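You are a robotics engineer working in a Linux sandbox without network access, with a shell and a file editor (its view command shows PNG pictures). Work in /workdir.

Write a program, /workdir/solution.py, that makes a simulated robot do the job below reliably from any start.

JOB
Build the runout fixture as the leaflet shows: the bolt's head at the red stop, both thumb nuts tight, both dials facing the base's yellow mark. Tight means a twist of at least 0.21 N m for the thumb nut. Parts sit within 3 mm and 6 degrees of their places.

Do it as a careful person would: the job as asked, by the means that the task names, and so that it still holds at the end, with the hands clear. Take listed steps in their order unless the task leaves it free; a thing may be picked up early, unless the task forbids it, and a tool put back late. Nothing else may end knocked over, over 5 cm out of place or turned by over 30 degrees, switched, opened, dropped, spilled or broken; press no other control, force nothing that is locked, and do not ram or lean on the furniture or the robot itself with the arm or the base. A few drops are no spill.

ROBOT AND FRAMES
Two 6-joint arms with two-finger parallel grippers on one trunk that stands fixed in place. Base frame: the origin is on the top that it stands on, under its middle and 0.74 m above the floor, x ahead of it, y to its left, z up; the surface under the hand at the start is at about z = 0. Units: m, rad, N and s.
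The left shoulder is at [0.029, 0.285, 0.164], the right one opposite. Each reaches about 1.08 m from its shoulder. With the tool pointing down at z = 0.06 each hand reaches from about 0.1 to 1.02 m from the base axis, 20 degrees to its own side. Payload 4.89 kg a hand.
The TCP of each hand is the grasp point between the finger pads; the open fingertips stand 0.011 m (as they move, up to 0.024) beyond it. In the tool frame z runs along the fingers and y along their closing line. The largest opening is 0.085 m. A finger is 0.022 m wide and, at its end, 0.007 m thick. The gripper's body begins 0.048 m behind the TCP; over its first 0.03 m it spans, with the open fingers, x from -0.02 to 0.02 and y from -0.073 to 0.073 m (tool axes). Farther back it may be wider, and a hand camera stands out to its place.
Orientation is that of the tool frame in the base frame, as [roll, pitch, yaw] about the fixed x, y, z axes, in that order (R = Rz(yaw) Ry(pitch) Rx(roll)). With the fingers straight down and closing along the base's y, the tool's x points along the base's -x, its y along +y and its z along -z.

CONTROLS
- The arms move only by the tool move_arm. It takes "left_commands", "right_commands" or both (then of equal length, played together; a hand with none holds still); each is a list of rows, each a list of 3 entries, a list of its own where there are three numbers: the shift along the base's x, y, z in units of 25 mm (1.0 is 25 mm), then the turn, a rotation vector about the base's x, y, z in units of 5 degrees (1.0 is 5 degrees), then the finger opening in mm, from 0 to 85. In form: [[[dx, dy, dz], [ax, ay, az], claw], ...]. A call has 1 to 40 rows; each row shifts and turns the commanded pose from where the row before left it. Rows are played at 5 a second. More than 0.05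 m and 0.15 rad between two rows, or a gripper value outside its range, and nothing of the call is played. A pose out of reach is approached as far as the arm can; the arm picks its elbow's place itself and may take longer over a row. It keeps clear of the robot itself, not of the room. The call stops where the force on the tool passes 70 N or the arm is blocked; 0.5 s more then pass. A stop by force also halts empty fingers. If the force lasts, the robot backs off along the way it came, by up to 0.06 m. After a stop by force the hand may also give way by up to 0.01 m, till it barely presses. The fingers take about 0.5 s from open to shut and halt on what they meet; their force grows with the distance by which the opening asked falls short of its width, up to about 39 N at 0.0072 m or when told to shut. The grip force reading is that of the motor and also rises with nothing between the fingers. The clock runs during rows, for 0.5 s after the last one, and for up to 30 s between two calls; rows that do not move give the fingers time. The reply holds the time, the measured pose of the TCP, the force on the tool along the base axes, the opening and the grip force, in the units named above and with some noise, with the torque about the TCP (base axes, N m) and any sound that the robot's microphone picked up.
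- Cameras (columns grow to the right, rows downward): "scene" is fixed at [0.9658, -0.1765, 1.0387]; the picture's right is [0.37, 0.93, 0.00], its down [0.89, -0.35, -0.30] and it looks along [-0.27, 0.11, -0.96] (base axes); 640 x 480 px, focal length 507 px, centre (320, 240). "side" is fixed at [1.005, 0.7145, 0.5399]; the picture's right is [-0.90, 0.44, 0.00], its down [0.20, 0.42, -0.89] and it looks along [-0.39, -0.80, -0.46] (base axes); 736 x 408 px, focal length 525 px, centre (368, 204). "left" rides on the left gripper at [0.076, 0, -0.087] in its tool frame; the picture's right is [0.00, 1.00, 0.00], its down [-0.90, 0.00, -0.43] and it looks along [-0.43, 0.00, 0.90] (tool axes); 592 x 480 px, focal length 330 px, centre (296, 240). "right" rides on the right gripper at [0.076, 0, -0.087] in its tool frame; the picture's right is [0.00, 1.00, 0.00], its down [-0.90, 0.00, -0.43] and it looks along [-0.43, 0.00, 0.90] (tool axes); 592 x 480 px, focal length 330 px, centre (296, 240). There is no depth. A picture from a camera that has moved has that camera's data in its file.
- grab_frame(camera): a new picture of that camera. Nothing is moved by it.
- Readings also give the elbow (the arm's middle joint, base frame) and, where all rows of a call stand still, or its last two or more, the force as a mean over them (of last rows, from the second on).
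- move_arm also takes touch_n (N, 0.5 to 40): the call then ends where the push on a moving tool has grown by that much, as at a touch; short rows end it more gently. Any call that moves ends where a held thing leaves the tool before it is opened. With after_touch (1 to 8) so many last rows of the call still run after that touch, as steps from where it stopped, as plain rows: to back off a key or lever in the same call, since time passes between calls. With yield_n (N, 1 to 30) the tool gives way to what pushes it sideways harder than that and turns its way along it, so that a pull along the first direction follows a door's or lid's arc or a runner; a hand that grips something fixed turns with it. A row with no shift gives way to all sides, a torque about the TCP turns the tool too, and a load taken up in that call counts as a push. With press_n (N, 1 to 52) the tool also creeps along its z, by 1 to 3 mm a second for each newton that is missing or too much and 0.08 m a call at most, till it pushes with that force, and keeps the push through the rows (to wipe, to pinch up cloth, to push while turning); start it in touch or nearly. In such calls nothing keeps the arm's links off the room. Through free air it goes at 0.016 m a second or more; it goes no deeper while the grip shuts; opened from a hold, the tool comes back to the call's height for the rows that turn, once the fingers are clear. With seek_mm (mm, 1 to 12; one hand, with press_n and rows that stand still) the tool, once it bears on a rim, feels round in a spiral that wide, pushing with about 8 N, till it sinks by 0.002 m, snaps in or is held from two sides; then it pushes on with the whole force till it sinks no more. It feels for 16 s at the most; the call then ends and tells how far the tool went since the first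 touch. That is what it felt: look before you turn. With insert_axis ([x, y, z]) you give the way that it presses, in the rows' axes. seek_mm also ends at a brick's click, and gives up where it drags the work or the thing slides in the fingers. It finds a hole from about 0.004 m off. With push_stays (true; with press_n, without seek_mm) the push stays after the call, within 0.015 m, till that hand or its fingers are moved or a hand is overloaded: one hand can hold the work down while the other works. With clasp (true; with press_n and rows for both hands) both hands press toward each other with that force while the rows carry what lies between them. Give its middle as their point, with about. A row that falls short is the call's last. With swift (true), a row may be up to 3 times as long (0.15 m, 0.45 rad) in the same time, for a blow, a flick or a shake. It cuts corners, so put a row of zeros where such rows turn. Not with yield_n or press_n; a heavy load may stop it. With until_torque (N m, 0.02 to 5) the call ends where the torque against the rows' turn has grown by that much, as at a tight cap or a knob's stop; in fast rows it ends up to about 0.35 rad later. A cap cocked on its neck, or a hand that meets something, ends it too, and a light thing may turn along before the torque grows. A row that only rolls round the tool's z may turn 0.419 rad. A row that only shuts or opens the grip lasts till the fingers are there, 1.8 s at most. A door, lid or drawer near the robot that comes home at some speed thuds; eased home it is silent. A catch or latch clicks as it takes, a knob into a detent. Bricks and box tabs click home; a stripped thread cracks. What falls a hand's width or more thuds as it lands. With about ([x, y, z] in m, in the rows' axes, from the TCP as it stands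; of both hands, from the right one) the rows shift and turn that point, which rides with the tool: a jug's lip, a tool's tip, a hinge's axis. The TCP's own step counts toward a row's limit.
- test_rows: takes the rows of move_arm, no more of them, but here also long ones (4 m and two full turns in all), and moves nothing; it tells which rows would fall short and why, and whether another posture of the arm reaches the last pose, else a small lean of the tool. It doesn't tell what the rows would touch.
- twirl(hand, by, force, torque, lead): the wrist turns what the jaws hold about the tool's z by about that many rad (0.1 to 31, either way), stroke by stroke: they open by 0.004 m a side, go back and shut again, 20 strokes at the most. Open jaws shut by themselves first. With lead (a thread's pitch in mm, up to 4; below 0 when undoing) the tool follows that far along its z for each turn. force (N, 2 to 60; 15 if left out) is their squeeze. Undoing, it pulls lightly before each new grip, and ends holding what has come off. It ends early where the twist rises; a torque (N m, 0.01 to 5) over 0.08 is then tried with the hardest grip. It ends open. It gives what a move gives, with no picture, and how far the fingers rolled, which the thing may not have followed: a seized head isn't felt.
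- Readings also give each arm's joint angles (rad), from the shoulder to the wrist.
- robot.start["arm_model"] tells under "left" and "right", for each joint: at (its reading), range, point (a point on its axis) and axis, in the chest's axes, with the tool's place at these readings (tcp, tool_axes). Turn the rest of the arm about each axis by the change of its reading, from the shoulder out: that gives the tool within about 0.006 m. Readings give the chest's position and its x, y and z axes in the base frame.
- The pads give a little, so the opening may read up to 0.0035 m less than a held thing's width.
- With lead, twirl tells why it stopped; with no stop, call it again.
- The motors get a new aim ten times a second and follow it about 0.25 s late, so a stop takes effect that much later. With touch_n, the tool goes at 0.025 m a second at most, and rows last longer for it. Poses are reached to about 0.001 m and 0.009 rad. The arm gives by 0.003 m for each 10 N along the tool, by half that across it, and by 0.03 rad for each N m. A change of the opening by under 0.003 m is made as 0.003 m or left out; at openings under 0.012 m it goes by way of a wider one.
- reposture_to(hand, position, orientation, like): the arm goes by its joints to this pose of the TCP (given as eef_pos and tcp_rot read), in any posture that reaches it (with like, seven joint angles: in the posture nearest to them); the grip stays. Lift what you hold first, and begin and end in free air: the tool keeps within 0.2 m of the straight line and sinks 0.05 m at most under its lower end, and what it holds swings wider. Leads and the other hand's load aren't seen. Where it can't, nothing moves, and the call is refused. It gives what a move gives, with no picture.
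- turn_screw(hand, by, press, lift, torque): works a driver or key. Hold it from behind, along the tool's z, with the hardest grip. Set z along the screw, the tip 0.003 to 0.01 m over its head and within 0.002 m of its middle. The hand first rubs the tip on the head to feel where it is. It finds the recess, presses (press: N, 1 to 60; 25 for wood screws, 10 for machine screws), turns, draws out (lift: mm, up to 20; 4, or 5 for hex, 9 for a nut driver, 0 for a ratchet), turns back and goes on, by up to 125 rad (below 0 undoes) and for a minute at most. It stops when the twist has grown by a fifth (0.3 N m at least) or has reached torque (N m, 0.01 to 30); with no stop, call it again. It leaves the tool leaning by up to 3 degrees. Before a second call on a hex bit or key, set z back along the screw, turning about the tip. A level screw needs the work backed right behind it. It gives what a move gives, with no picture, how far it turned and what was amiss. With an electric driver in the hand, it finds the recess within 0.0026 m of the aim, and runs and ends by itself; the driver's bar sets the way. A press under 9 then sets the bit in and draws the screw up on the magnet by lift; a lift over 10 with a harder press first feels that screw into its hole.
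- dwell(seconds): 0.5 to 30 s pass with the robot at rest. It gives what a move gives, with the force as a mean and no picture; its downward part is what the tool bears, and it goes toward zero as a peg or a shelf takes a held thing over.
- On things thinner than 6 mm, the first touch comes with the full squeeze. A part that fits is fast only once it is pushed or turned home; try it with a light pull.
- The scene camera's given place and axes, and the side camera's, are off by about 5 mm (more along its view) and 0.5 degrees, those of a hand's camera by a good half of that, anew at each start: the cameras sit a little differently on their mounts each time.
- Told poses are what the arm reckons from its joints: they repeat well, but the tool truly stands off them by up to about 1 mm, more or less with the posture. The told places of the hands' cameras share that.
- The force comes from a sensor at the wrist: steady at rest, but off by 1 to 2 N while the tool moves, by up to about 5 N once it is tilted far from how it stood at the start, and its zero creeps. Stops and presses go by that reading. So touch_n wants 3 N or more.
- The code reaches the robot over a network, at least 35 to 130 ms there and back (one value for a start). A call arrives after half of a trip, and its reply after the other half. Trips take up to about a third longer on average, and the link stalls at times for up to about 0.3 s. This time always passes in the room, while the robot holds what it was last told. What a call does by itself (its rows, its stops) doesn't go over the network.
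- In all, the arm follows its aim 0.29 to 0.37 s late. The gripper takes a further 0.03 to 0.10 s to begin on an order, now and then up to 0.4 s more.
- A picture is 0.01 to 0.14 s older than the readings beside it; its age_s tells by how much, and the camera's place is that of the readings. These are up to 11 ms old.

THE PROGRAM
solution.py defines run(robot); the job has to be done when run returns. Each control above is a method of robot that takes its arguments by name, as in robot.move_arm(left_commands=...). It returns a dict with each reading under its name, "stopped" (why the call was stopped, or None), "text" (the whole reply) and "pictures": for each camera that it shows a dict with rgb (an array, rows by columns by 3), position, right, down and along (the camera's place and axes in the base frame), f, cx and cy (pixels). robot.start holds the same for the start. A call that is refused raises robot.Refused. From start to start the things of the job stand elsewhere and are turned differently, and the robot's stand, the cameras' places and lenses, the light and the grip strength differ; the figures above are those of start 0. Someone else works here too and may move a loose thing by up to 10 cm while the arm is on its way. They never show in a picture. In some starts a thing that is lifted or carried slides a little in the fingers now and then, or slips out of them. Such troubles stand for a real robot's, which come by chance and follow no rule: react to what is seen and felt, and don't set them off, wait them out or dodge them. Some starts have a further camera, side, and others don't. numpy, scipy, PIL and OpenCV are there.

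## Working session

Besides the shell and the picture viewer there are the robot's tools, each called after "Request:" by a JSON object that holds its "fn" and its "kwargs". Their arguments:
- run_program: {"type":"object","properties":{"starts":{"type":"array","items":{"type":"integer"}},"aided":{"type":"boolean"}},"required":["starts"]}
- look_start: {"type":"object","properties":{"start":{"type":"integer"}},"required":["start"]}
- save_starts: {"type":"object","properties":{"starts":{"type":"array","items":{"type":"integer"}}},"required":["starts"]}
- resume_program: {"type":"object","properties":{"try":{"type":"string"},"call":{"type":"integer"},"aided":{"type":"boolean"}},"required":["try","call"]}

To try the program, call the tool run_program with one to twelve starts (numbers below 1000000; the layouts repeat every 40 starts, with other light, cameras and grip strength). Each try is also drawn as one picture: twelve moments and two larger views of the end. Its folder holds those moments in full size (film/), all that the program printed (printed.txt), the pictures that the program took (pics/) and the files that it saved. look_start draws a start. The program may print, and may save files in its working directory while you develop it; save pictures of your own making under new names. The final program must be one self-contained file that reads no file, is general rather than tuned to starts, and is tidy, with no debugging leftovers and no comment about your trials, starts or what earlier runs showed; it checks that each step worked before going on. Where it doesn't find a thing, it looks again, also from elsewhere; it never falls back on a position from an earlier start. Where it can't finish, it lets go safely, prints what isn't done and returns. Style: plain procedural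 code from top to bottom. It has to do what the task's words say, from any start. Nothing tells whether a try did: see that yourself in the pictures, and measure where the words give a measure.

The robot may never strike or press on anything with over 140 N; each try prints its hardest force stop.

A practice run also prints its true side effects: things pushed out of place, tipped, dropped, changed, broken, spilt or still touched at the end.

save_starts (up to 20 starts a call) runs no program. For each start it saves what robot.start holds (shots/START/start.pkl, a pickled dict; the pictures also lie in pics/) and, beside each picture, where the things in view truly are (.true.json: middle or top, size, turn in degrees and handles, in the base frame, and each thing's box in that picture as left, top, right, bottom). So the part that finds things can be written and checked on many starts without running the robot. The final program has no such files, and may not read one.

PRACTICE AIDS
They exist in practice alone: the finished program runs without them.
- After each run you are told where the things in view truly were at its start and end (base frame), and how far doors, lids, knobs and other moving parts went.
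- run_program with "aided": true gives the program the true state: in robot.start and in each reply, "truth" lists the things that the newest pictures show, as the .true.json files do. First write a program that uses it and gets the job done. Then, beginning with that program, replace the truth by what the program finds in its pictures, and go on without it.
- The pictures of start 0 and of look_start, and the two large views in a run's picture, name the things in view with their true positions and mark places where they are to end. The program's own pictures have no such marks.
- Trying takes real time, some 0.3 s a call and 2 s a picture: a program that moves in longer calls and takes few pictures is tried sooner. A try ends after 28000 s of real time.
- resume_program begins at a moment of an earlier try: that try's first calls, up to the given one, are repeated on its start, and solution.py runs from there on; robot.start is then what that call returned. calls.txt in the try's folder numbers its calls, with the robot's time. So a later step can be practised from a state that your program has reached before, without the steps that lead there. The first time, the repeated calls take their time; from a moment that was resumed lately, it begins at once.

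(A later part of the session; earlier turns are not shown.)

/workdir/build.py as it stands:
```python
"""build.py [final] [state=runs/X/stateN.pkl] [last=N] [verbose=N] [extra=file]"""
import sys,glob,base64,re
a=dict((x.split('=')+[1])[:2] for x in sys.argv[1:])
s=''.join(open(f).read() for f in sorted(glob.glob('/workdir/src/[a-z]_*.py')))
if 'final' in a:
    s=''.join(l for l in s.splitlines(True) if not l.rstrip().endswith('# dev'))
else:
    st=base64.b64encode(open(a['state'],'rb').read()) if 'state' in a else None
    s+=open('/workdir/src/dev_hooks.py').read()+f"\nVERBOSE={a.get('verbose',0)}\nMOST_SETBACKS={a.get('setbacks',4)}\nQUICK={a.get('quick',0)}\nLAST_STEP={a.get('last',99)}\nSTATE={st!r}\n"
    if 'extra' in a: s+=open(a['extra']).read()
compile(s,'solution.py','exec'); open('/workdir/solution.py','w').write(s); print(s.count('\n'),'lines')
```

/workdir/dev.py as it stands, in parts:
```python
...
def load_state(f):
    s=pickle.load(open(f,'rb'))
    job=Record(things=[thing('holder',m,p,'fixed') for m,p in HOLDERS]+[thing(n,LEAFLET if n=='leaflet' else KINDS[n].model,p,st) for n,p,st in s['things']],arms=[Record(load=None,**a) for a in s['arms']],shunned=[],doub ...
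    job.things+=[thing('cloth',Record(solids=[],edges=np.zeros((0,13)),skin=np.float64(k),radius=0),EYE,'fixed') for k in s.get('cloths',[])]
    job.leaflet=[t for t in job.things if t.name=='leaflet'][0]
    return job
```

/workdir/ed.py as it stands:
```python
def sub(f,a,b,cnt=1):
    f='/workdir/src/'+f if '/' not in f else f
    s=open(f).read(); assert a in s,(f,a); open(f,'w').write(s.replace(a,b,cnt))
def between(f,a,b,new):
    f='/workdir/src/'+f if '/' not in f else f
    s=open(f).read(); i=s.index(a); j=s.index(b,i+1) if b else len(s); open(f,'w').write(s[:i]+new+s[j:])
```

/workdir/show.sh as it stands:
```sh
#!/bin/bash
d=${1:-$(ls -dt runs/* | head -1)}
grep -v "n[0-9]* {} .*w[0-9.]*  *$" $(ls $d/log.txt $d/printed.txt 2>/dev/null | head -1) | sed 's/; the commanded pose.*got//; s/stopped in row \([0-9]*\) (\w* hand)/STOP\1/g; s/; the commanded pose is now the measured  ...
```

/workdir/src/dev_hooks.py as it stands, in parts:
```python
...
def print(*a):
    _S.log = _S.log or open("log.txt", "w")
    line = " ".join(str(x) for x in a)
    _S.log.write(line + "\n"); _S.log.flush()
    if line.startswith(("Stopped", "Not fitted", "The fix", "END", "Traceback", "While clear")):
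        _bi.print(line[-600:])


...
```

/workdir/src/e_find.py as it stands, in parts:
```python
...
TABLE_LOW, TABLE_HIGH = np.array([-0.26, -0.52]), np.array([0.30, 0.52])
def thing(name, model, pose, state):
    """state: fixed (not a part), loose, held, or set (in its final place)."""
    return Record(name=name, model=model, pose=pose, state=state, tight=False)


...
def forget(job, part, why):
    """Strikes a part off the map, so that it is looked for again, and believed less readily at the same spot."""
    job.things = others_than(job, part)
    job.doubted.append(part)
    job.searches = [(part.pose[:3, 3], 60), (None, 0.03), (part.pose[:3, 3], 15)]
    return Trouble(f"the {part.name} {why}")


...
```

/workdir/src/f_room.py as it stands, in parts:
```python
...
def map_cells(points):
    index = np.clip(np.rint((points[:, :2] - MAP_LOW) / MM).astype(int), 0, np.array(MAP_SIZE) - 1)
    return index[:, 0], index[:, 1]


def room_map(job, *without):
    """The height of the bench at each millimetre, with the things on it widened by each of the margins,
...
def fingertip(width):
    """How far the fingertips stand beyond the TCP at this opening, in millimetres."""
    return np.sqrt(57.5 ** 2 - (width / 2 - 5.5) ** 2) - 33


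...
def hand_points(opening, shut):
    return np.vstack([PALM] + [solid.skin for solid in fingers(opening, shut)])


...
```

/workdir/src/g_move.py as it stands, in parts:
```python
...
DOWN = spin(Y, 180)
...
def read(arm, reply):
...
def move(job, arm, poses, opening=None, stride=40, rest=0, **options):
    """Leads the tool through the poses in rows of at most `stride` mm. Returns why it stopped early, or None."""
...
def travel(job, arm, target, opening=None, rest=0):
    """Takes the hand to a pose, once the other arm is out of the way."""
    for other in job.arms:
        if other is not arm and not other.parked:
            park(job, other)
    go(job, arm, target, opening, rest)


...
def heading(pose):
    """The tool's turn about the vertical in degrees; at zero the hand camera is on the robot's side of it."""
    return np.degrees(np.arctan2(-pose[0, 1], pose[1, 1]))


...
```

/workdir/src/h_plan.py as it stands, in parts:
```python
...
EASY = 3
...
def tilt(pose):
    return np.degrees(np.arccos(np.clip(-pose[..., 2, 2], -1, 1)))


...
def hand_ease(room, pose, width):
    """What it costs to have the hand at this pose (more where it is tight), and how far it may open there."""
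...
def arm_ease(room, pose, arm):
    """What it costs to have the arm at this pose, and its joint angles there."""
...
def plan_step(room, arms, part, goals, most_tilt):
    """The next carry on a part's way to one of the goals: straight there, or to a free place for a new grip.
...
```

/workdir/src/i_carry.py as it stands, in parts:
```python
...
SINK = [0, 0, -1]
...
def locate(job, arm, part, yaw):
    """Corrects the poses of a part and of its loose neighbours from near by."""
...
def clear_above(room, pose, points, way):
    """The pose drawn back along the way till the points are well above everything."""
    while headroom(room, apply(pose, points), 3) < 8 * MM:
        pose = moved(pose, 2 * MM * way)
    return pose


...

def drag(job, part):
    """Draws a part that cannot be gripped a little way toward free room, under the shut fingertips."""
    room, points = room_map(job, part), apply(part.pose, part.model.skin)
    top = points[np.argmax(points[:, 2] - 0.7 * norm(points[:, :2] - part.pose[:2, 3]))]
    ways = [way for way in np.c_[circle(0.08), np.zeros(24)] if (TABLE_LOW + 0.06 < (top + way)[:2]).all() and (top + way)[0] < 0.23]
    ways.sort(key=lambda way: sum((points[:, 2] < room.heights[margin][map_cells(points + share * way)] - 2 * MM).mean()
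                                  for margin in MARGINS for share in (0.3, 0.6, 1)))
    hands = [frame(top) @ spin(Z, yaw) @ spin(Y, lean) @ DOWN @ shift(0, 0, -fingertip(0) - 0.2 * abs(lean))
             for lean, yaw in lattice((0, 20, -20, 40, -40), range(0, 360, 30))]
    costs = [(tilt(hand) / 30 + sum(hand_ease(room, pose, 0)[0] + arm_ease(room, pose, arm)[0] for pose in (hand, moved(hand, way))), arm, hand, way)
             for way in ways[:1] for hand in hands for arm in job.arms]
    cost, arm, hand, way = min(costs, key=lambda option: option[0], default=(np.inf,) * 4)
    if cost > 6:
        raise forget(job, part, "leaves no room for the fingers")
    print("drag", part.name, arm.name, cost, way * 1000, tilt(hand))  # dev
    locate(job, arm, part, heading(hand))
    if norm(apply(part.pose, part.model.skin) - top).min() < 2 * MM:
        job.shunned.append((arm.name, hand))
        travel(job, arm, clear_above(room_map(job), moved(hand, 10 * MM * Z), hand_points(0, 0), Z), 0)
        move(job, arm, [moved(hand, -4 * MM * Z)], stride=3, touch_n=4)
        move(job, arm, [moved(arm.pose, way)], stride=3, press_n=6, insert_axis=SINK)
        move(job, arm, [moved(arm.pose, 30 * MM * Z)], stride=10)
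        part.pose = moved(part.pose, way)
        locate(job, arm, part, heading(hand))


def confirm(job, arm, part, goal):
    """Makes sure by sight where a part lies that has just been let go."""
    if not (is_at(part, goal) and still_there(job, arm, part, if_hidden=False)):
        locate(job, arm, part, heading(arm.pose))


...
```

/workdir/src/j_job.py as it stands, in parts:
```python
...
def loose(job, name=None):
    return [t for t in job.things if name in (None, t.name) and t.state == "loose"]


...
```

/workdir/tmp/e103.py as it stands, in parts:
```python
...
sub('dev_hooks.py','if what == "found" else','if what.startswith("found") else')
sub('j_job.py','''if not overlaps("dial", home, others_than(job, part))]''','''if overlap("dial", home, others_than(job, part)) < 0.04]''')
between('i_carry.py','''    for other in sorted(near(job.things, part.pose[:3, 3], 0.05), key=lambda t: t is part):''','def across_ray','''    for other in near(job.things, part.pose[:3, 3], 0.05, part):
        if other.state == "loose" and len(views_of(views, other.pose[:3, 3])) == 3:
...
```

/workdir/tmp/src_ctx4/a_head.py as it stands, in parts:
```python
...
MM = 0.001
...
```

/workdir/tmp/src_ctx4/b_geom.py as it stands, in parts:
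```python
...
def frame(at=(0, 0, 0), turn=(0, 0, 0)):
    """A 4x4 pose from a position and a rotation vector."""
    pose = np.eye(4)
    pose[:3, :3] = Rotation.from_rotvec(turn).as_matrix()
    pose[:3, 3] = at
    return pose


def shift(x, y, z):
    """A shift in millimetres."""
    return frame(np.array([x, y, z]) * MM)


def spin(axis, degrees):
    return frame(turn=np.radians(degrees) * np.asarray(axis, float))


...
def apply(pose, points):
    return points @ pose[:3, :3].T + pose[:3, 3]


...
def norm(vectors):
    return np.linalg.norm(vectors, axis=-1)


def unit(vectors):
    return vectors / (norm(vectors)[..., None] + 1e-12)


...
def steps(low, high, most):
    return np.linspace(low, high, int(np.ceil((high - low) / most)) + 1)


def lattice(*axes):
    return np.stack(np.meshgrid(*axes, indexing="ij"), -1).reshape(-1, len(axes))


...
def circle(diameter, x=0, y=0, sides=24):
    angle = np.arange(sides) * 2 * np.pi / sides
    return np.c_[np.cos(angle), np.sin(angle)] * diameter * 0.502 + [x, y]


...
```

View /workdir/runs/028_start37/film.png

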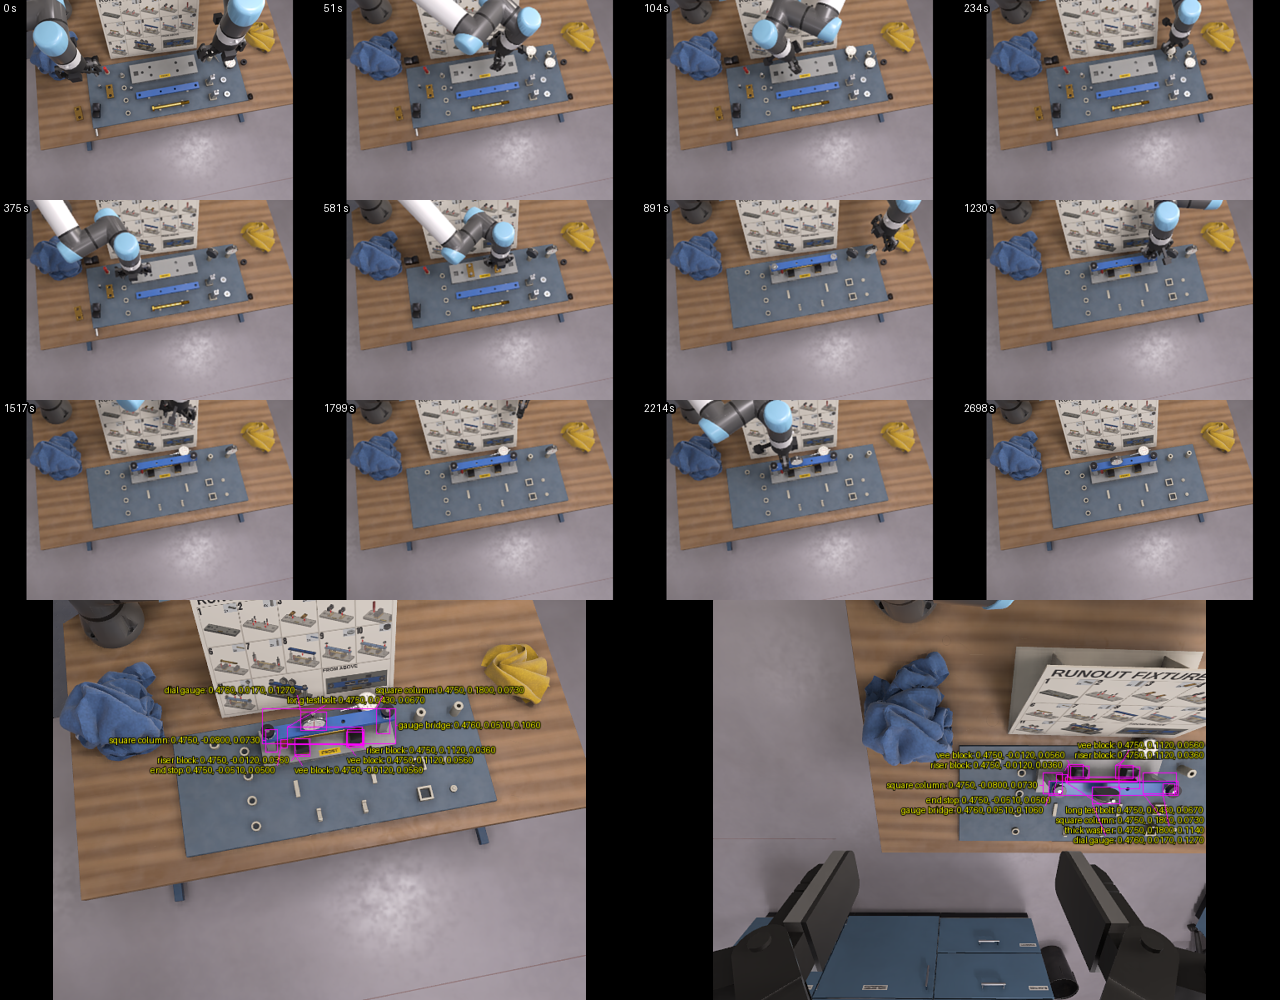

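```bash
cd /workdir && ./show.sh runs/028_start37 210 | awk '/CHECKPOINT call 563/,/CHECKPOINT call 695/' ; ./show.sh runs/028_start37 210 | awk '/CHECKPOINT call 753/,/CHECKPOINT call 865/'; cat t48.py tv.py
```

```text
CHECKPOINT call 563 done 17 t1269 cpu237 missing []
 #569 t1280 located dial at[-14.7 315.4 81. ] d[0.1 0.6 0. ] r[ 0.1 -0.1 -0.1] s0.53
 #569 t1280 located dial at[-14.2 225.4 81. ] d[0.2 0.4 0.1] r[0.3 0.2 0. ] s0.56
plan dial left True -0.4 0.0 0.0 19 35 35 [-0. -1. 16.]
 #571 t1286 glance dial at[-14.2 225.1 81. ] d[ 0. -0.3 0. ] r[-0. 0. 0.3] s0.52
 #572 t1289 l n11 {'touch_n': 6} at[-14.8 226.5 97.7] err[-0. 0.4 0.3] F[0.2 0.5 0. ] T[-8. 0. 1.] g0.0 w35.3 
 #576 t1293 l n37 {} at[-14.7 225.2 246.7] err[-16.6 258.3 24.8] F[-0.3 0.1 -0.3] T[-2. -5. -1.] g26.5 w0.0 STOP5: the held thing left the tool STOP5: the held thing left the tool
Trying again: the dial slipped out of the fingers.
 (at #576 t1293)
 #588 t1314 located dial at[-14.7 315.4 81. ] d[-0. -0.1 0. ] r[-0. -0. -0.3] s0.55
 #588 t1314 found (odd 0.15) dial at[-71.7 113.6 19. ] d[0. 0. 0.] r[0. 0. 0.] s0.52 up[ 1. -0. -0.]
CHECKPOINT call 588 done 17 t1314 cpu302 missing []
 #594 t1352 located bridge at[ 0.7 0.9 105.2] d[ 0.7 0.9 -0.8] r[-0.2 0.6 -0.1] s0.64
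 #601 t1366 located nut at[ 0.2 -130.2 124.7] d[ 0.2 -0.2 0.7] r[ -3.5 1.7 127.3] s0.50
 #608 t1381 located nut at[ 0.9 131.7 122.5] d[ 0.9 1.7 -1.5] r[ 7.7 6.4 -100.3] s0.54
Trying again: the nut is not where it was.
 (at #608 t1381)
 #621 t1397 located dial at[-71.4 113.4 19. ] d[ 0.3 -0.2 -0. ] r[ 0. -0. -0.1] s0.51
 #621 t1397 found (odd 0.00) nut at[ 0.7 130.1 123.3] d[0. 0. 0.] r[-0. -0. -0.] s0.46 up[-0. 0. 1.]
CHECKPOINT call 621 done 16 t1397 cpu311 missing []
 #627 t1404 located nut at[ 0.7 129.6 123.8] d[ 0. -0.5 0.4] r[ -0. -1.9 -84.3] s0.56
plan nut left True 0.5 4.0 0.0 28 44 44 [ 0. 0. 18.]
 #629 t1407 glance nut at[ 0.7 129.8 123.8] d[0. 0.2 0. ] r[-0. 0. 1.2] s0.39
 #630 t1409 l n5 {'touch_n': 6} at[ -0.1 130.2 142.3] err[ 0.2 -0.4 0.2] F[-0.5 -0.1 0.4] T[ 2. -9. 0.] g0.0 w44.9 
 #633 t1424 twirled 0.297 the twist at the wrist rose to the torque asked for w44.9 nut at[ 0.1 129.5 141.6] d[0. 0. 0.] r[0. 0. 0.] s0.00
 #636 t1426 glance nut at[ 0.6 129. 123. ] d[-0.2 0. 0. ] r[0. 0. 0.2] s0.43
CHECKPOINT call 636 done 17 t1426 cpu313 missing []
drag dial right 0.0 [ -0. -40.2 0. ] 0.0
 #643 t1443 located dial at[-72.4 113.4 19. ] d[-1. -0. -0.] r[ 0. -0. -0.4] s0.53
 #645 t1450 r n5 {'touch_n': 4} at[-71.1 113. 53.9] err[ 0.3 -0.4 4. ] F[ 0.5 -0.1 0.9] T[ 8. 7. -1.] g26.7 w0.0 STOP5: touch 
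 #646 t1453 r n14 {'press_n': 6} at[-70.8 72.3 51. ] err[ 0.3 -0.5 -2.9] F[ 0. -0.1 0.1] T[ 3. 3. -2.] g29.1 w0.0 
 #653 t1462 located dial at[-68.3 74.7 19. ] d[ 4.2 1.5 -0. ] r[ -0. 0. -174.8] s0.19
Trying again: the dial is not where it was.
 (at #653 t1462)
 #666 t1492 found (odd 0.12) dial at[-72.3 112.8 19. ] d[0. 0. 0.] r[0. 0. 0.] s0.53 up[ 1. -0. 0.]
CHECKPOINT call 666 done 17 t1492 cpu345 missing []
drag dial right 2.0 [ -0. -40.2 0. ] 0.0
 #672 t1522 located dial at[-72.7 113. 19. ] d[-0.4 0.2 -0. ] r[ -0. -0. -86.1] s0.55
 #674 t1530 r n5 {'touch_n': 4} at[-72.7 112.4 53.8] err[-0.5 -0.4 3.9] F[ 0.1 -1.1 1.9] T[16. 3. -3.] g26.8 w0.0 STOP5: touch 
 #675 t1533 r n14 {'press_n': 6} at[-72.8 71.9 51.5] err[-0.1 -0.3 -2.3] F[ 0.3 -1. 0.4] T[16. 7. -1.] g29.4 w0.0 
 #682 t1542 located dial at[-68.4 73.7 19. ] d[ 4.2 0.9 -0. ] r[ -0. 0. -46.8] s0.20
Trying again: the dial is not where it was.
 (at #682 t1542)
 #695 t1571 found (odd 0.12) dial at[-72.5 112.3 19. ] d[0. 0. 0.] r[0. 0. 0.] s0.53 up[ 1. -0. 0.]
CHECKPOINT call 695 done 17 t1571 cpu377 missing []
CHECKPOINT call 753 done 17 t1725 cpu437 missing []
Trying again: the dial leaves no room for the fingers.
 (at #753 t1725)
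 #767 t1766 found (odd 0.10) dial at[-72.2 111.5 19. ] d[0. 0. 0.] r[0. 0. 0.] s0.47 up[1. 0. 0.]
CHECKPOINT call 767 done 17 t1766 cpu503 missing []
Trying again: the dial leaves no room for the fingers.
 (at #767 t1766)
 #779 t1813 found (odd 0.11) dial at[-72.4 111.4 19. ] d[0. 0. 0.] r[0. 0. 0.] s0.45 up[1. 0. 0.]
CHECKPOINT call 779 done 17 t1813 cpu574 missing []
Trying again: the dial leaves no room for the fingers.
 (at #779 t1813)
 #791 t1860 found (odd 0.11) dial at[-72.2 111.4 19. ] d[0. 0. 0.] r[0. 0. 0.] s0.41 up[ 1. -0. 0.]
CHECKPOINT call 791 done 17 t1860 cpu637 missing []
Trying again: the dial leaves no room for the fingers.
 (at #791 t1860)
CHECKPOINT call 803 done 17 t1907 cpu761 missing ['dial']
CHECKPOINT call 853 done 17 t2002 cpu853 missing ['dial']
CHECKPOINT call 865 done 17 t2049 cpu970 missing ['dial']
from dev import *
run=sys.argv[1]; pts=[np.array(p.split(','),float)/1000 for p in sys.argv[3:]]
lo,hi=map(int,sys.argv[2].split('-'))
D=pickle.load(open(f'runs/{run}/views.pkl','rb')); fin={d['arm']:(d['bench'],d['mount']) for d in D if d['call']<200}
V=runviews(run,lambda d:lo<=d['call']<=hi)
for v in V.values(): b,m=fin[v.d.arm]; v.pose=inverse(b)@v.d.told@m
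rows=[]
for p in pts:
    W=views_of(list(V.values()),p); row=[]
    for v in W:
        im=crop(v,DIAL,frame(p),240,.07,False); cv2.putText(im,f'{v.call}{v.d.arm[0]}',(3,14),0,.5,(255,255,0),1); row.append(im)
    rows.append(np.hstack(row+[row[0]*0]*(7-len(row))))
Image.fromarray(np.vstack(rows)).save('tmp/a.png')
"""tv.py run call,call,... [name] [r]: crops with model overlay around a part (or held load)"""
from dev import *
run=sys.argv[1]; calls=[]
for c in sys.argv[2].split(','):
    a=c.split('-'); calls+=range(int(a[0]),int(a[-1])+1)
V=runviews(run,set(calls)); ims=[]
for c,v in V.items():
    T=[(t.model,t.pose) for t in things_of(v) if t.state in('loose','set')]
    if v.d.load: T.append((KINDS[v.d.load].model,v.pose@inverse(v.d.grip@v.d.mount)))
    im=draw(v,T if 'raw' not in sys.argv else [],1,v.rgb.copy()); cv2.putText(im,str(c),(5,20),0,.7,(255,255,0),2); ims.append(im[:430])
n=3 if len(ims)>4 else 2
while len(ims)%n: ims.append(ims[0]*0)
Image.fromarray(np.vstack([np.hstack(ims[i:i+n]) for i in range(0,len(ims),n)])).save('tmp/a.png'); print(list(V))
```

```bash
cd /workdir && python t48.py 028_start37 577-660 -72,113,19 && cp tmp/a.png tmp/b.png && python tv.py 028_start37 639,641,643,648,650,653
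```

```text
[639, 641, 643, 653]
```

View /workdir/tmp/a.png

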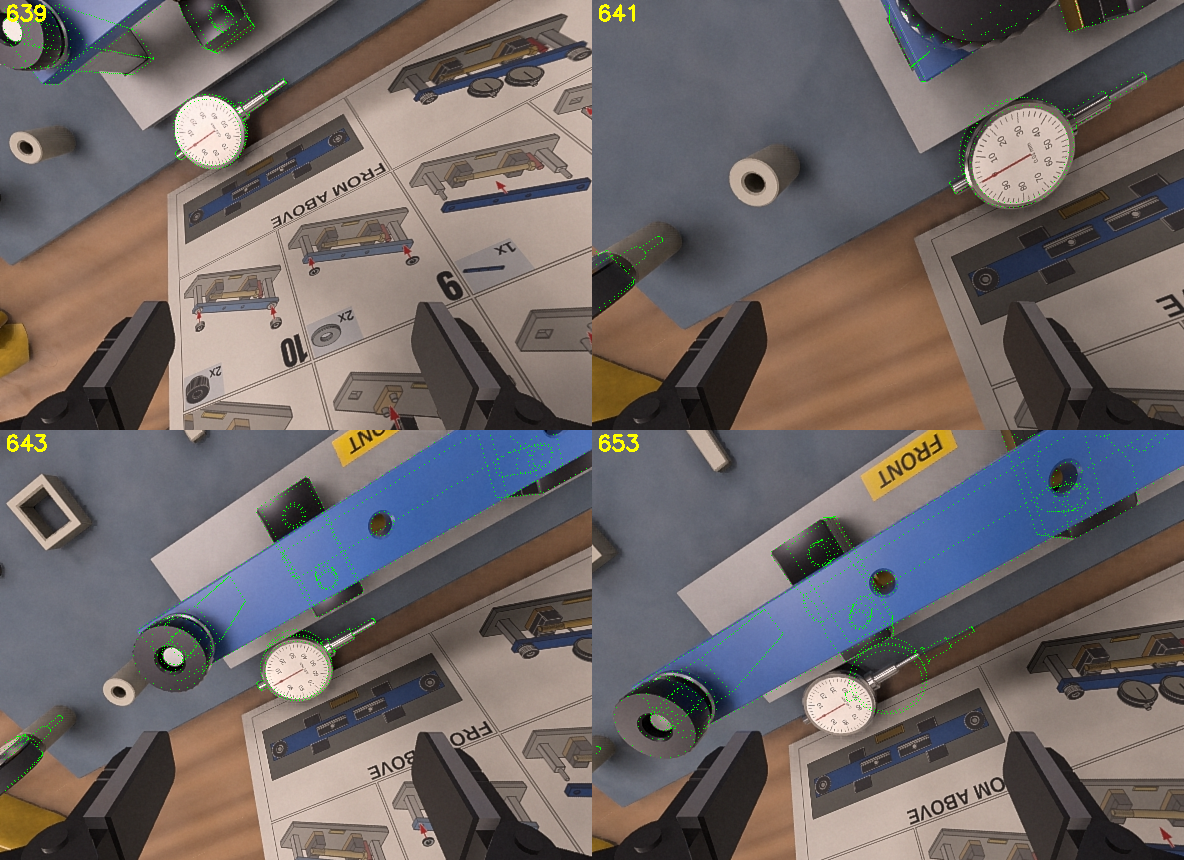

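View /workdir/tmp/b.png

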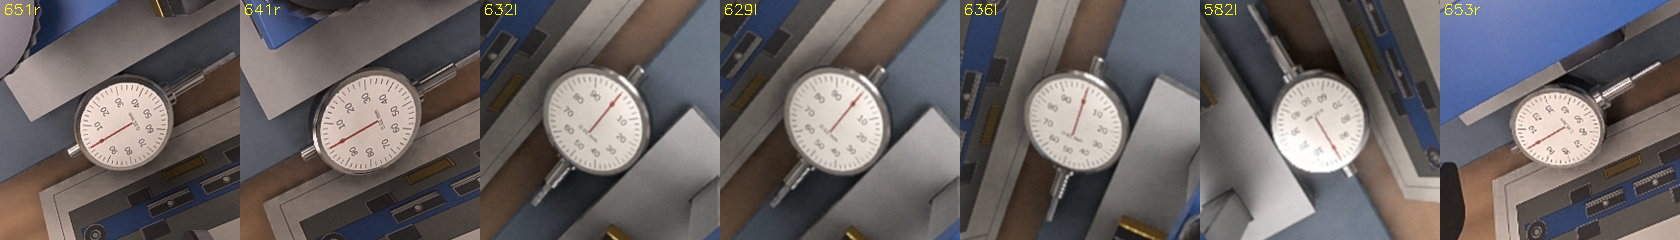

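```bash
cd /workdir && cp -r src src_bak10 && cat > tmp/e105.py <<'EOF'
from ed import *
between('i_carry.py', 'def drag(job, part):', 'def confirm(', '''def shove(job, part):
    """Slides a part that cannot be gripped toward free room with the shut fingertips, and has it looked for there."""
    plan = plan_shove(job, part)
    if plan is None:
        raise forget(job, part, "leaves no room for the fingers")
    print("shove", part.name, plan.arm.name, plan.cost, plan.way * 1000, plan.on_top, tilt(plan.hand), plan.hand[:3, 3] * 1000)  # dev
    arm, before = plan.arm, apply(part.pose, part.model.corners)
    locate(job, arm, part, heading(plan.hand))
    if cKDTree(before).query(apply(part.pose, part.model.corners))[0].max() > 5 * MM:
        return
    job.shunned.append((arm.name, plan.hand))
    travel(job, arm, clear_above(room_map(job), moved(plan.hand, 10 * MM * Z), hand_points(0, 0), Z), 0)
    if plan.on_top:
        move(job, arm, [moved(plan.hand, -4 * MM * Z)], stride=3, touch_n=4)
        move(job, arm, [moved(arm.pose, plan.way)], stride=3, press_n=6, insert_axis=SINK)
    elif not move(job, arm, [plan.hand], stride=4, touch_n=5):
        move(job, arm, [moved(plan.hand, plan.way)], stride=5, touch_n=10)
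    went = (arm.pose[:3, 3] - plan.hand[:3, 3]) * [1, 1, 0]
    move(job, arm, [moved(arm.pose, 40 * MM * Z - 4 * MM * unit(plan.way))], stride=10)
    part.pose = moved(part.pose, went)
    forget(job, part, "has been slid")


''')
sub('j_job.py', '    drag(job, part)\n', '    shove(job, part)\n')
s = open('/workdir/src/h_plan.py').read().rstrip('\n')
open('/workdir/src/h_plan.py', 'w').write(s + '''


def free_slides(room, part):
    """The level shifts by which a part can slide without meeting anything, those to the most open places first."""
    points, slides = apply(part.pose, part.model.skin[::3]), []
    around = part.pose[:3, 3] + np.vstack([np.c_[circle(size, sides=48), np.zeros(48)] for size in steps(0.06, 0.2, 0.01)])

    def buried(way):
        return (points[:, 2] < room.heights[1][map_cells(points + way)] - 2 * MM).mean()

    for direction in np.c_[circle(2), np.zeros(24)]:
        for way in np.outer(steps(0.01, 0.2, 0.01), direction):
            middle = (part.pose[:3, 3] + way)[:2]
            if buried(way) > buried(0) + 0.01 or (middle < TABLE_LOW + 0.06).any() or (middle > TABLE_HIGH - 0.07).any():
                break
            rise = room.heights[3][map_cells(around + way)] - points[:, 2].min()
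            crowding = np.clip(rise / norm(around - part.pose[:3, 3]) - 0.3, 0, 1).mean()
            slides.append((20 * crowding + 8 * norm(way), way))
    return sorted((slide for slide in slides if norm(slide[1]) > 0.035), key=lambda slide: slide[0])


def plan_shove(job, part):
    """The easiest way to slide a part: pushed from behind or, where there is no room for that, drawn along by its top."""
    room, points = room_map(job, part), apply(part.pose, part.model.skin)
    top, best = points[np.argmax(points[:, 2] - 0.7 * norm(points[:, :2] - part.pose[:2, 3]))], Record(cost=20, arm=None)
    hands = [spin(Z, yaw) @ spin(Y, lean) @ DOWN @ shift(0, 0, -fingertip(0) - 0.2 * abs(lean))
             for lean, yaw in lattice((0, 20, -20, 40, -40), range(0, 360, 30))]
    for crowding, way in free_slides(room, part):
        offsets = (points - part.pose[:3, 3]) * [1, 1, 0]
        rear = -(offsets[norm(np.cross(offsets, unit(way))) < 14 * MM] @ unit(way)).min() + 17 * MM
        behind = np.r_[(part.pose[:3, 3] - rear * unit(way))[:2], points[:, 2].min() + 2 * MM]
        tips = [(4 + 40 * norm(way), top)] + [(lift / 10, behind + lift * MM * Z) for lift in (0, 3, 6, 11)
                                              if behind[2] + lift * MM < top[2] - 1.5 * MM]
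        for extra, tip in tips:
            for hand in (moved(hand, tip) for hand in hands):
                cost = crowding + extra + tilt(hand) / 30
                path = [moved(hand, share * way) for share in steps(0, 1, 0.02 / norm(way))]
                if cost < best.cost and all(hand_ease(room, pose, 0)[0] < np.inf for pose in path):
                    cost += max(hand_ease(room, pose, 0)[0] for pose in path)
                    for arm in job.arms:
                        total = cost + max(arm_ease(room, pose, arm)[0] for pose in (hand, path[-1]))
                        if total < best.cost:
                            best = Record(cost=total, arm=arm, hand=hand, way=way, on_top=tip is top)
    return best if best.arm else None


''')
EOF
PYTHONPATH=. python tmp/e105.py && cat > t72.py <<'EOF'
from t51 import *
def rep(job,p):
    t=time.time(); room=room_map(job,p)
    print([(round(c,1),(w[:2]*1000).round()) for c,w in free_slides(room,p)[:5]])
    pl=plan_shove(job,p)
    print(p.name,p.pose[:3,3]*1000,pl and (pl.arm.name,round(pl.cost,1),pl.way*1000,pl.on_top,tilt(pl.hand).round(),heading(pl.hand).round(),pl.hand[:3,3]*1000),round(time.time()-t),'s',flush=True)
    if pl:
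        q=thing(p.name,p.model,moved(p.pose,pl.way),'loose'); g=plan_step(room,job.arms,q,[],0); print('   then',g and (round(g.cost,1),g.width))
job=load_state('runs/028_start37/state636.pkl'); rep(job,[p for p in loose(job,'dial') if p.pose[2,3]<.05][0])
job=load_state(sorted(glob.glob('runs/028_start56/state*.pkl'),key=lambda f:int(f.split('state')[1][:-4]))[0]); rep(job,[p for p in loose(job,'dial') if p.pose[1,3]>.43][0])
EOF
python t72.py
```

```text
[(np.float64(1.9), array([  0., 120.])), (np.float64(1.9), array([  0., 131.])), (np.float64(2.0), array([  0., 141.])), (np.float64(2.1), array([  0., 110.])), (np.float64(2.1), array([  0., 151.]))]
dial [-71.4 113.4  19. ] ('right', np.float64(4.2), array([ 0. , 60.2,  0. ]), False, np.float64(0.0), np.float64(180.0), array([-71.4,  29.4,  36.2])) 2 s
   then None
[(np.float64(0.8), array([ 35., -61.])), (np.float64(0.8), array([ 30., -52.])), (np.float64(0.8), array([ 40., -70.])), (np.float64(0.9), array([ 18., -68.])), (np.float64(0.9), array([ 16., -58.]))]
dial [-33.4 458.3  10.6] ('left', np.float64(7.2), array([ 20.1, -34.8,   0. ]), True, np.float64(0.0), np.float64(-0.0), array([-33.4, 458.3,  43.8])) 2 s
   then (np.float64(3.9), 54)
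```

```bash
cd /workdir && cat > tmp/e106.py <<'EOF'
from ed import *
between('h_plan.py', 'def plan_shove(job, part):', None, '''def plan_slide(room, arms, part, way, limit):
    """The easiest way to slide a part so far: pushed from behind or, with no room for that, drawn along by its top."""
    points, middle, best = apply(part.pose, part.model.skin), part.pose[:3, 3], None
    offsets = (points - middle) * [1, 1, 0]
    top = points[np.argmax(points[:, 2] - 0.7 * norm(offsets))]
    rear = 17 * MM - (offsets[norm(np.cross(offsets, unit(way))) < 14 * MM] @ unit(way)).min()
    behind = np.r_[(middle - rear * unit(way))[:2], points[:, 2].min() + 2 * MM]
    tips = [(lift / 10, behind + lift * MM * Z) for lift in (0, 3, 6, 11) if behind[2] + (lift + 1.5) * MM < top[2]]
    for extra, tip in tips + [(5 + 40 * norm(way), top)]:
        for lean, yaw in lattice((0, 20, -20, 40, -40), range(0, 360, 30)):
            hand = frame(tip) @ spin(Z, yaw) @ spin(Y, lean) @ DOWN @ shift(0, 0, -fingertip(0) - 0.2 * abs(lean))
            path, spent = [moved(hand, share * way) for share in steps(0, 1, 0.01 / norm(way))], extra + abs(lean) / 30
            if spent < limit and all(hand_ease(room, pose, 0)[0] < np.inf for pose in path):
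                spent += max(hand_ease(room, pose, 0)[0] for pose in path)
                for arm in arms:
                    cost = spent + max(arm_ease(room, pose, arm)[0] for pose in (hand, path[-1]))
                    if cost < limit:
                        best, limit = Record(cost=cost, arm=arm, hand=hand, way=way, on_top=tip is top), cost
    return best


def plan_shove(room, arms, part):
    """The easiest slide that takes a part to a more open place, if possible one where it can be gripped."""
    best, limit = None, 20
    for crowding, way in free_slides(room, part)[:60]:
        plan = plan_slide(room, arms, part, way, limit - crowding)
        if plan:
            onward = plan_step(room, arms, thing(part.name, part.model, moved(part.pose, way), "loose"), [], 0)
            plan.cost += crowding + (min(onward.cost - EASY, 5) if onward else 6)
            if plan.cost < limit:
                best, limit = plan, plan.cost
    return best


''')
sub('i_carry.py', 'plan = plan_shove(job, part)', 'plan = plan_shove(room_map(job, part), job.arms, part)')
EOF
PYTHONPATH=. python tmp/e106.py && sed -i 's/pl=plan_shove(job,p)/pl=plan_shove(room,job.arms,p)/' t72.py && time python t72.py; cat t57.py
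```

```text
[(np.float64(1.9), array([  0., 120.])), (np.float64(1.9), array([  0., 131.])), (np.float64(2.0), array([  0., 141.])), (np.float64(2.1), array([  0., 110.])), (np.float64(2.1), array([  0., 151.]))]
dial [-71.4 113.4  19. ] ('right', np.float64(5.7), array([  0. , 100.4,   0. ]), False, np.float64(0.0), np.float64(150.0), array([-71.4,  29.4,  47.2])) 12 s
   then (np.float64(4.5), 54)
[(np.float64(0.8), array([ 35., -61.])), (np.float64(0.8), array([ 30., -52.])), (np.float64(0.8), array([ 40., -70.])), (np.float64(0.9), array([ 18., -68.])), (np.float64(0.9), array([ 16., -58.]))]
dial [-33.4 458.3  10.6] ('left', np.float64(9.0), array([ 25.1, -43.5,   0. ]), True, np.float64(0.0), np.float64(-0.0), array([-33.4, 458.3,  43.8])) 11 s
   then (np.float64(3.7), 54)
# Monte Carlo: can a part lying at a random place among the holders be gripped?
from dev import *
job=load_state(sys.argv[1]); N=int(sys.argv[2])
base=[t for t in job.things if t.state=='fixed']
rng=np.random.default_rng(1)
H=[t for t in base if t.name=='holder'][1:]
for name in sys.argv[3:]:
    sort=KINDS[name]; n=0; bad=[]; costs=[]; t0=time.time()
    while n<N:
        h=H[rng.integers(1,len(H))]
        at=h.pose[:3,3]*1000+rng.normal(size=3)*[1,1,0]*(sort.model.radius*1000*.7+12); at[2]=0
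        rest=sort.rests[rng.integers(len(sort.rests))] if rng.random()<.5 else sort.rests[0]
        p=resting(sort.model,shift(*at)@spin(Z,rng.uniform(0,360))@frame(turn=turn_between(rest,Z)),10)
        if not(-60<at[0]<200 and abs(at[1])<345): continue
        pts=apply(p,sort.model.skin[::3])
        if any(depth_in(s,apply(inverse(t.pose),pts)).max()>-0.0003 for t in near(H,p[:3,3],sort.model.radius) for s in t.model.solids): continue
        n+=1
        part=thing(name,sort.model,p,'loose'); job.things=base+[part]
        goal=[s for s in STEPS if s[0]==name][-1][1]
        if name=='dial':
            pl=plan_step(room_map(job,part),job.arms,part,[post@turn for post in sort.homes for turn in (EYE,spin(Z,180))],60)
        else: pl=plan_step(room_map(job,part),job.arms,part,[goal@turn for turn in sort.turns],0)
        if pl is None: bad.append((at.round()[:2].tolist(),np.round(p[2,:3]).tolist(),round(np.degrees(np.arctan2(p[1,1],p[0,1]))),hampered(job,part)))
        else: costs.append(pl.cost)
    print(name,'none',len(bad),'of',N,'cost pct',np.percentile(costs,[50,90,100]),round(time.time()-t0),bad,flush=True)
real	0m24.255s
user	0m24.575s
sys	0m0.060s
```

```bash
cd /workdir && cat > tmp/e107.py <<'EOF'
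from ed import *
between('h_plan.py', '    rear = 17 * MM - (offsets', '        for lean, yaw in lattice((0, 20', '''    tips = []
    for lift in (2, 5, 8, 13):
        height = points[:, 2].min() + lift * MM
        ahead = offsets[(norm(np.cross(offsets, unit(way))) < 14 * MM) & (points[:, 2] > height - 1.5 * MM)] @ unit(way)
        if height < top[2] - 1.5 * MM:
            tips.append((lift / 10, np.r_[(middle + (ahead.min() - 17 * MM) * unit(way))[:2], height]))
    for extra, tip in tips + [(5 + 40 * norm(way), top)]:
''')
EOF
PYTHONPATH=. python tmp/e107.py && grep -n "def plan_slide" -A26 src/h_plan.py && time python t72.py && python build.py state=runs/028_start37/state636.pkl setbacks=6 verbose=1
```

```text
171:def plan_slide(room, arms, part, way, limit):
172-    """The easiest way to slide a part so far: pushed from behind or, with no room for that, drawn along by its top."""
173-    points, middle, best = apply(part.pose, part.model.skin), part.pose[:3, 3], None
174-    offsets = (points - middle) * [1, 1, 0]
175-    top = points[np.argmax(points[:, 2] - 0.7 * norm(offsets))]
176-    tips = []
177-    for lift in (2, 5, 8, 13):
178-        height = points[:, 2].min() + lift * MM
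179-        ahead = offsets[(norm(np.cross(offsets, unit(way))) < 14 * MM) & (points[:, 2] > height - 1.5 * MM)] @ unit(way)
180-        if height < top[2] - 1.5 * MM:
181-            tips.append((lift / 10, np.r_[(middle + (ahead.min() - 17 * MM) * unit(way))[:2], height]))
182-    for extra, tip in tips + [(5 + 40 * norm(way), top)]:
183-        for lean, yaw in lattice((0, 20, -20, 40, -40), range(0, 360, 30)):
184-            hand = frame(tip) @ spin(Z, yaw) @ spin(Y, lean) @ DOWN @ shift(0, 0, -fingertip(0) - 0.2 * abs(lean))
185-            path, spent = [moved(hand, share * way) for share in steps(0, 1, 0.01 / norm(way))], extra + abs(lean) / 30
186-            if spent < limit and all(hand_ease(room, pose, 0)[0] < np.inf for pose in path):
187-                spent += max(hand_ease(room, pose, 0)[0] for pose in path)
188-                for arm in arms:
189-                    cost = spent + max(arm_ease(room, pose, arm)[0] for pose in (hand, path[-1]))
190-                    if cost < limit:
191-                        best, limit = Record(cost=cost, arm=arm, hand=hand, way=way, on_top=tip is top), cost
192-    return best
193-
194-
195-def plan_shove(room, arms, part):
196-    """The easiest slide that takes a part to a more open place, if possible one where it can be gripped."""
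197-    best, limit = None, 20
[(np.float64(1.9), array([  0., 120.])), (np.float64(1.9), array([  0., 131.])), (np.float64(2.0), array([  0., 141.])), (np.float64(2.1), array([  0., 110.])), (np.float64(2.1), array([  0., 151.]))]
dial [-71.4 113.4  19. ] ('right', np.float64(6.2), array([  0. , 100.4,   0. ]), False, np.float64(0.0), np.float64(150.0), array([-71.4,  29.4,  42.2])) 12 s
   then (np.float64(4.5), 54)
[(np.float64(0.8), array([ 35., -61.])), (np.float64(0.8), array([ 30., -52.])), (np.float64(0.8), array([ 40., -70.])), (np.float64(0.9), array([ 18., -68.])), (np.float64(0.9), array([ 16., -58.]))]
dial [-33.4 458.3  10.6] ('left', np.float64(9.0), array([ 25.1, -43.5,   0. ]), True, np.float64(0.0), np.float64(-0.0), array([-33.4, 458.3,  43.8])) 11 s
   then (np.float64(3.7), 54)
2060 lines
real	0m23.420s
user	0m23.685s
sys	0m0.111s
```

```bash
cd /workdir && sed -i 's/(ahead.min() - 17/(ahead.min(initial=0) - 17/' src/h_plan.py && python build.py state=runs/028_start37/state636.pkl setbacks=6 verbose=1
```

```text
2060 lines
```

Request:
{"fn": "resume_program", "kwargs": {"try": "028_start37", "call": 636, "aided": true}}

```text
start 37: the program ran to its end; ended at 1779 s after 160 calls; force stops 0; side effects: none; picture: runs/029_start37/film.png
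truly, at the start (base frame, m): dowel pin middle [0.506, -0.252, 0.027], turned -102.0 degrees; dowel pin middle [0.709, -0.297, 0.006], turned -87.0 degrees; dowel pin middle [0.542, -0.112, 0.027], turned -33.0 degrees; dowel pin middle [0.47, -0.145, 0.027], turned 90.0 degrees; riser block middle [0.608, -0.366, 0.006], turned -84.0 degrees; vee block middle [0.615, -0.281, 0.024], turned -99.0 degrees; riser block middle [0.535, -0.212, 0.016], turned 90.0 degrees; vee block middle [0.366, -0.277, 0.014], turned 180.0 degrees; end stop middle [0.44, -0.212, 0.042], turned 90.0 degrees; long test bolt middle [0.65, 0.05, 0.026], turned 180.0 degrees; gauge bridge middle [0.58, 0.05, 0.024], turned 90.0 degrees; square column middle [0.645, 0.247, 0.065], turned 90.0 degrees; thick washer middle [0.645, 0.315, 0.02], turned 90.0 degrees; square column middle [0.575, 0.247, 0.065], turned 90.0 degrees; thick washer middle [0.575, 0.315, 0.02], turned 90.0 degrees; dial gauge middle [0.439, 0.297, 0.02], turned 114.0 degrees
truly, at the end (base frame, m): dowel pin middle [0.455, 0.112, 0.035], turned -104.0 degrees; dowel pin middle [0.496, 0.112, 0.035], turned 13.0 degrees; dowel pin middle [0.455, -0.012, 0.035], turned -37.0 degrees; dowel pin middle [0.495, -0.012, 0.035], turned 98.0 degrees; riser block middle [0.475, 0.113, 0.036], turned -90.0 degrees; vee block middle [0.475, 0.112, 0.056], turned -90.0 degrees; riser block middle [0.475, -0.012, 0.036], turned 90.0 degrees; vee block middle [0.475, -0.012, 0.056], turned 90.0 degrees; end stop middle [0.475, -0.05, 0.05], turned 18.0 degrees; long test bolt middle [0.475, 0.043, 0.067], turned 180.0 degrees; gauge bridge middle [0.476, 0.051, 0.106], turned 90.0 degrees; square column middle [0.475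, 0.18, 0.073], turned 88.0 degrees; thick washer middle [0.476, 0.18, 0.114], turned 87.0 degrees; square column middle [0.475, -0.08, 0.073], turned -2.0 degrees; thick washer middle [0.475, -0.08, 0.114], turned 89.0 degrees; dial gauge middle [0.476, 0.083, 0.127], turned 90.0 degrees
The fixture is built.
END call 796 t1779 cpu120 setbacks 1 mem 245 cores 2
```

```bash
cd /workdir
./show.sh runs/029_start37 200 | head -70
```

```text
shove dial right 6.214660914591274 [ 0. 100.4 0. ] False 0.0 [-71.4 29.4 42.2]
 #643 t1455 located dial at[-72.5 113.5 19. ] d[-1.1 0.1 -0. ] r[ 0. -0. -0.4] s0.53
 #645 t1461 r n3 {'touch_n': 5} at[-70.9 28.4 42.2] err[ 0.5 -1. -0.1] F[-0.2 -0.7 0.8] T[13. 0. 0.] g28.9 w0.0 
 #646 t1466 r n21 {'touch_n': 10} at[-71.1 129.6 42.6] err[ 0.3 -0.2 0.3] F[-0.6 -2.2 0.2] T[24. 0. 0.] g29.3 w0.0 
CHECKPOINT call 647 done 17 t1468 cpu19 missing ['dial']
 #660 t1491 found (odd 0.10) dial at[-66.5 170.9 19. ] d[0. 0. 0.] r[0. 0. 0.] s0.55 up[1. 0. 0.]
CHECKPOINT call 660 done 17 t1491 cpu39 missing []
 #666 t1528 located dial at[-66.5 170.6 19. ] d[-0.1 -0.3 -0. ] r[-0. -0. -0.1] s0.54
plan dial left False 6.2 0.0 0.0 54 68 70 [ 6. 0. 15.]
 #668 t1542 glance dial at[-66.3 170.5 19. ] d[ 0.2 -0.1 0. ] r[ 0. -0. 0.2] s0.60
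 #669 t1545 l n6 {'touch_n': 6} at[-60.9 167.9 34. ] err[ 0.4 0.1 -0.3] F[-0.2 0.4 0.3] T[-5. -4. 0.] g0.1 w67.9 
 #674 t1552 slide dial at[ 6.1 0. 16.4] d[0. 0. 1.3] r[-0. -2.7 1.1] s0.42
 #676 t1555 slide dial at[ 6.1 -0. 16.4] d[0. 0. 0.] r[0. 0. 0.] s0.43
 #677 t1558 l n7 {'touch_n': 4} at[118.9 -4.7 35.5] err[-0.2 0. 3.4] F[0.4 0.7 0.6] T[-12. 5. 1.] g36.9 w52.1 STOP7: touch 
 #677 t1558 lowered dial at[118.9 -4.7 35.5] d[-0.2 0. 0.4] r[-0.1 0. -0.1] s0.00
 #680 t1561 glance dial at[114.1 0.4 19.4] d[0.2 0.4 0. ] r[-0. 0. 0.2] s0.54
CHECKPOINT call 680 done 17 t1561 cpu68 missing []
 #686 t1568 located dial at[114. -0.1 19. ] d[ 0. -0.1 -0.4] r[ 0.1 -0. 1.6] s0.56
plan dial left True 3.2 37.0 52.0 54 70 70 [ 6. 0. 15.]
 #688 t1574 glance dial at[113.9 -0.3 19. ] d[-0.1 -0.2 0. ] r[ 0. -0. -0.5] s0.09
Trying again: the dial has been moved.
 (at #688 t1574)
 #701 t1595 found (odd 0.00) dial at[ 87. -12.5 19. ] d[0. 0. 0.] r[0. 0. 0.] s0.50 up[ 1. -0. 0.]
CHECKPOINT call 701 done 17 t1595 cpu89 missing []
 #707 t1620 located dial at[ 87.1 -12.6 19. ] d[ 0. -0.1 0. ] r[-0. 0. -0.7] s0.49
plan dial left True 5.4 60.0 52.0 54 68 70 [-6. -0. 16.]
 #709 t1629 glance dial at[ 86.7 -12.6 19. ] d[-0.4 0.1 0. ] r[0. 0. 0.3] s0.53
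 #710 t1631 l n6 {'touch_n': 6} at[95.6 -5.2 32.4] err[ 0.7 -0.6 0. ] F[ 1.2 -1.3 -0.4] T[ 4. 6. -20.] g0.1 w67.9 
 #715 t1642 slide dial at[-5.8 -0. 16.5] d[0. 0. 0.] r[0. 0. 0.] s0.41
 #716 t1647 l n17 {'touch_n': 4} at[ -3.9 213.4 89.3] err[-0.1 -0.8 3.2] F[-0.3 2. -0.1] T[-17. 9. 17.] g36.1 w52.1 STOP17: touch 
 #716 t1647 lowered dial at[ -3.9 213.4 89.3] d[-0.1 -0.8 0.2] r[0.1 0.3 0.1] s0.00
 #720 t1651 glance dial at[-14.9 224.3 81.3] d[0.2 0.2 0. ] r[-0. 0. 0.4] s0.55
CHECKPOINT call 720 done 17 t1651 cpu98 missing []
 #726 t1660 located dial at[-14.7 224.6 81. ] d[ 0.4 0.4 -0.3] r[-0.1 -0.3 -0.2] s0.54
plan dial left True -0.5 0.0 0.0 19 35 35 [ 0. 1. 16.]
 #728 t1664 glance dial at[-14.9 224.6 81. ] d[-0.1 0.1 0. ] r[-0. 0. 0.2] s0.51
 #729 t1668 l n11 {'touch_n': 6} at[-14.4 223.6 97.5] err[ 0.1 -0.1 0.1] F[-0.1 0.4 0.5] T[-6. -3. 0.] g0.0 w34.8 
 #734 t1676 slide dial at[ 0.1 0.9 16.5] d[0. 0. 0.] r[0. 0. 0.] s0.45
 #735 t1680 l n17 {'touch_n': 4} at[ 1.3 -32.3 159.7] err[0.4 0.6 3.2] F[-0.8 1.3 0.7] T[-11. -2. -1.] g37.1 w18.7 STOP17: touch 
 #735 t1680 lowered dial at[ 1.3 -32.3 159.7] d[0.4 0.6 0.2] r[-0.2 -0.1 -0.2] s0.00
 #739 t1685 glance dial at[ 0.6 -32.9 143.2] d[ 0.2 -0.4 0. ] r[-0. -0. 0.2] s0.52
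CHECKPOINT call 739 done 18 t1685 cpu103 missing []
 #745 t1692 located dial at[-14.6 315.3 81. ] d[ 0.1 -0. 0. ] r[0. 0. 0.3] s0.56
plan dial left True -0.6 0.0 0.0 19 35 35 [ 0. 1. 16.]
 #747 t1696 glance dial at[-14.6 315.3 81. ] d[ 0. -0. 0.] r[0. 0. 0.2] s0.53
 #748 t1699 l n11 {'touch_n': 6} at[-13.4 315.1 97.6] err[ 0.3 -0.3 0.2] F[-0.1 0.8 0.2] T[-12. -3. -1.] g0.1 w35.3 
 #753 t1707 slide dial at[-0.4 0.9 19.7] d[0. 0. 3.2] r[0. 0. 0.] s0.46
 #755 t1709 slide dial at[-0.4 0.9 19.7] d[0. 0. 0.] r[0. 0. 0.] s0.48
 #756 t1712 l n17 {'touch_n': 4} at[ 0.9 32.9 178.6] err[ 0. 0.3 18.9] F[-0.3 1.5 -1.2] T[-13. -3. -1.] g37.0 w18.7 STOP15: touch 
 #756 t1712 lowered dial at[ 0.9 32.9 178.6] d[ 0. 0.3 15.9] r[ 0.1 -0. 0.2] s0.00
 #757 t1715 l n8 {'press_n': 9, 'yield_n': 1.5} at[ 1.2 32.9 162.8] err[ 0.3 0. -15.8] F[-1.3 1.5 8.3] T[-6. 9. -2.] g36.7 w18.7 
 #757 t1715 pressed dial at[ 1.2 32.9 162.8] d[0.3 0.3 0.1] r[ 0. -0. 0.2] s0.00
 #761 t1719 glance dial at[ 0.4 33.3 143.1] d[0.3 0.1 0. ] r[ 0. -0. 0.3] s0.52
CHECKPOINT call 761 done 19 t1719 cpu106 missing []
 #767 t1726 located bridge at[ 0.8 1. 105. ] d[ 0.8 1. -1. ] r[-0.3 0.3 -0.2] s0.59
 #774 t1741 located nut at[ 0.5 -130.2 124.6] d[ 0.5 -0.2 0.6] r[ -3.8 1.8 130.1] s0.51
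 #781 t1756 located nut at[ 0.5 129.8 124.2] d[ 0.5 -0.2 0.2] r[ 5.8 1.1 -157.7] s0.53
 #787 t1763 located dial at[ 0.8 -32.5 143.4] d[0.8 0.5 0.4] r[ 0.2 -0.5 -0.2] s0.51
 #793 t1771 located dial at[ 0.6 33.3 142.9] d[ 0.6 0.3 -0.1] r[-0.2 -0.4 0.2] s0.52
TRUE dowel pin [-21.2 62.1 35.5] 1 -104
TRUE dowel pin [19.8 62.2 35.5] 1 13
TRUE dowel pin [-20.8 -61.9 35.5] 0 -37
TRUE dowel pin [ 19.2 -61.8 35.5] 1 98
TRUE riser block [-1.3 63.2 36.5] 0 -90
TRUE vee block [-1.2 62.2 56.5] 0 -90
TRUE riser block [ -0.8 -61.8 36.5] 0 90
TRUE vee block [ -0.8 -61.8 56.5] 0 90
TRUE end stop [ -0.7 -99.8 50.5] 0 18
TRUE long test bolt [-1. -6.8 67.5] 90 180
TRUE gauge bridge [ -0. 1.2 106.5] 0 90
```

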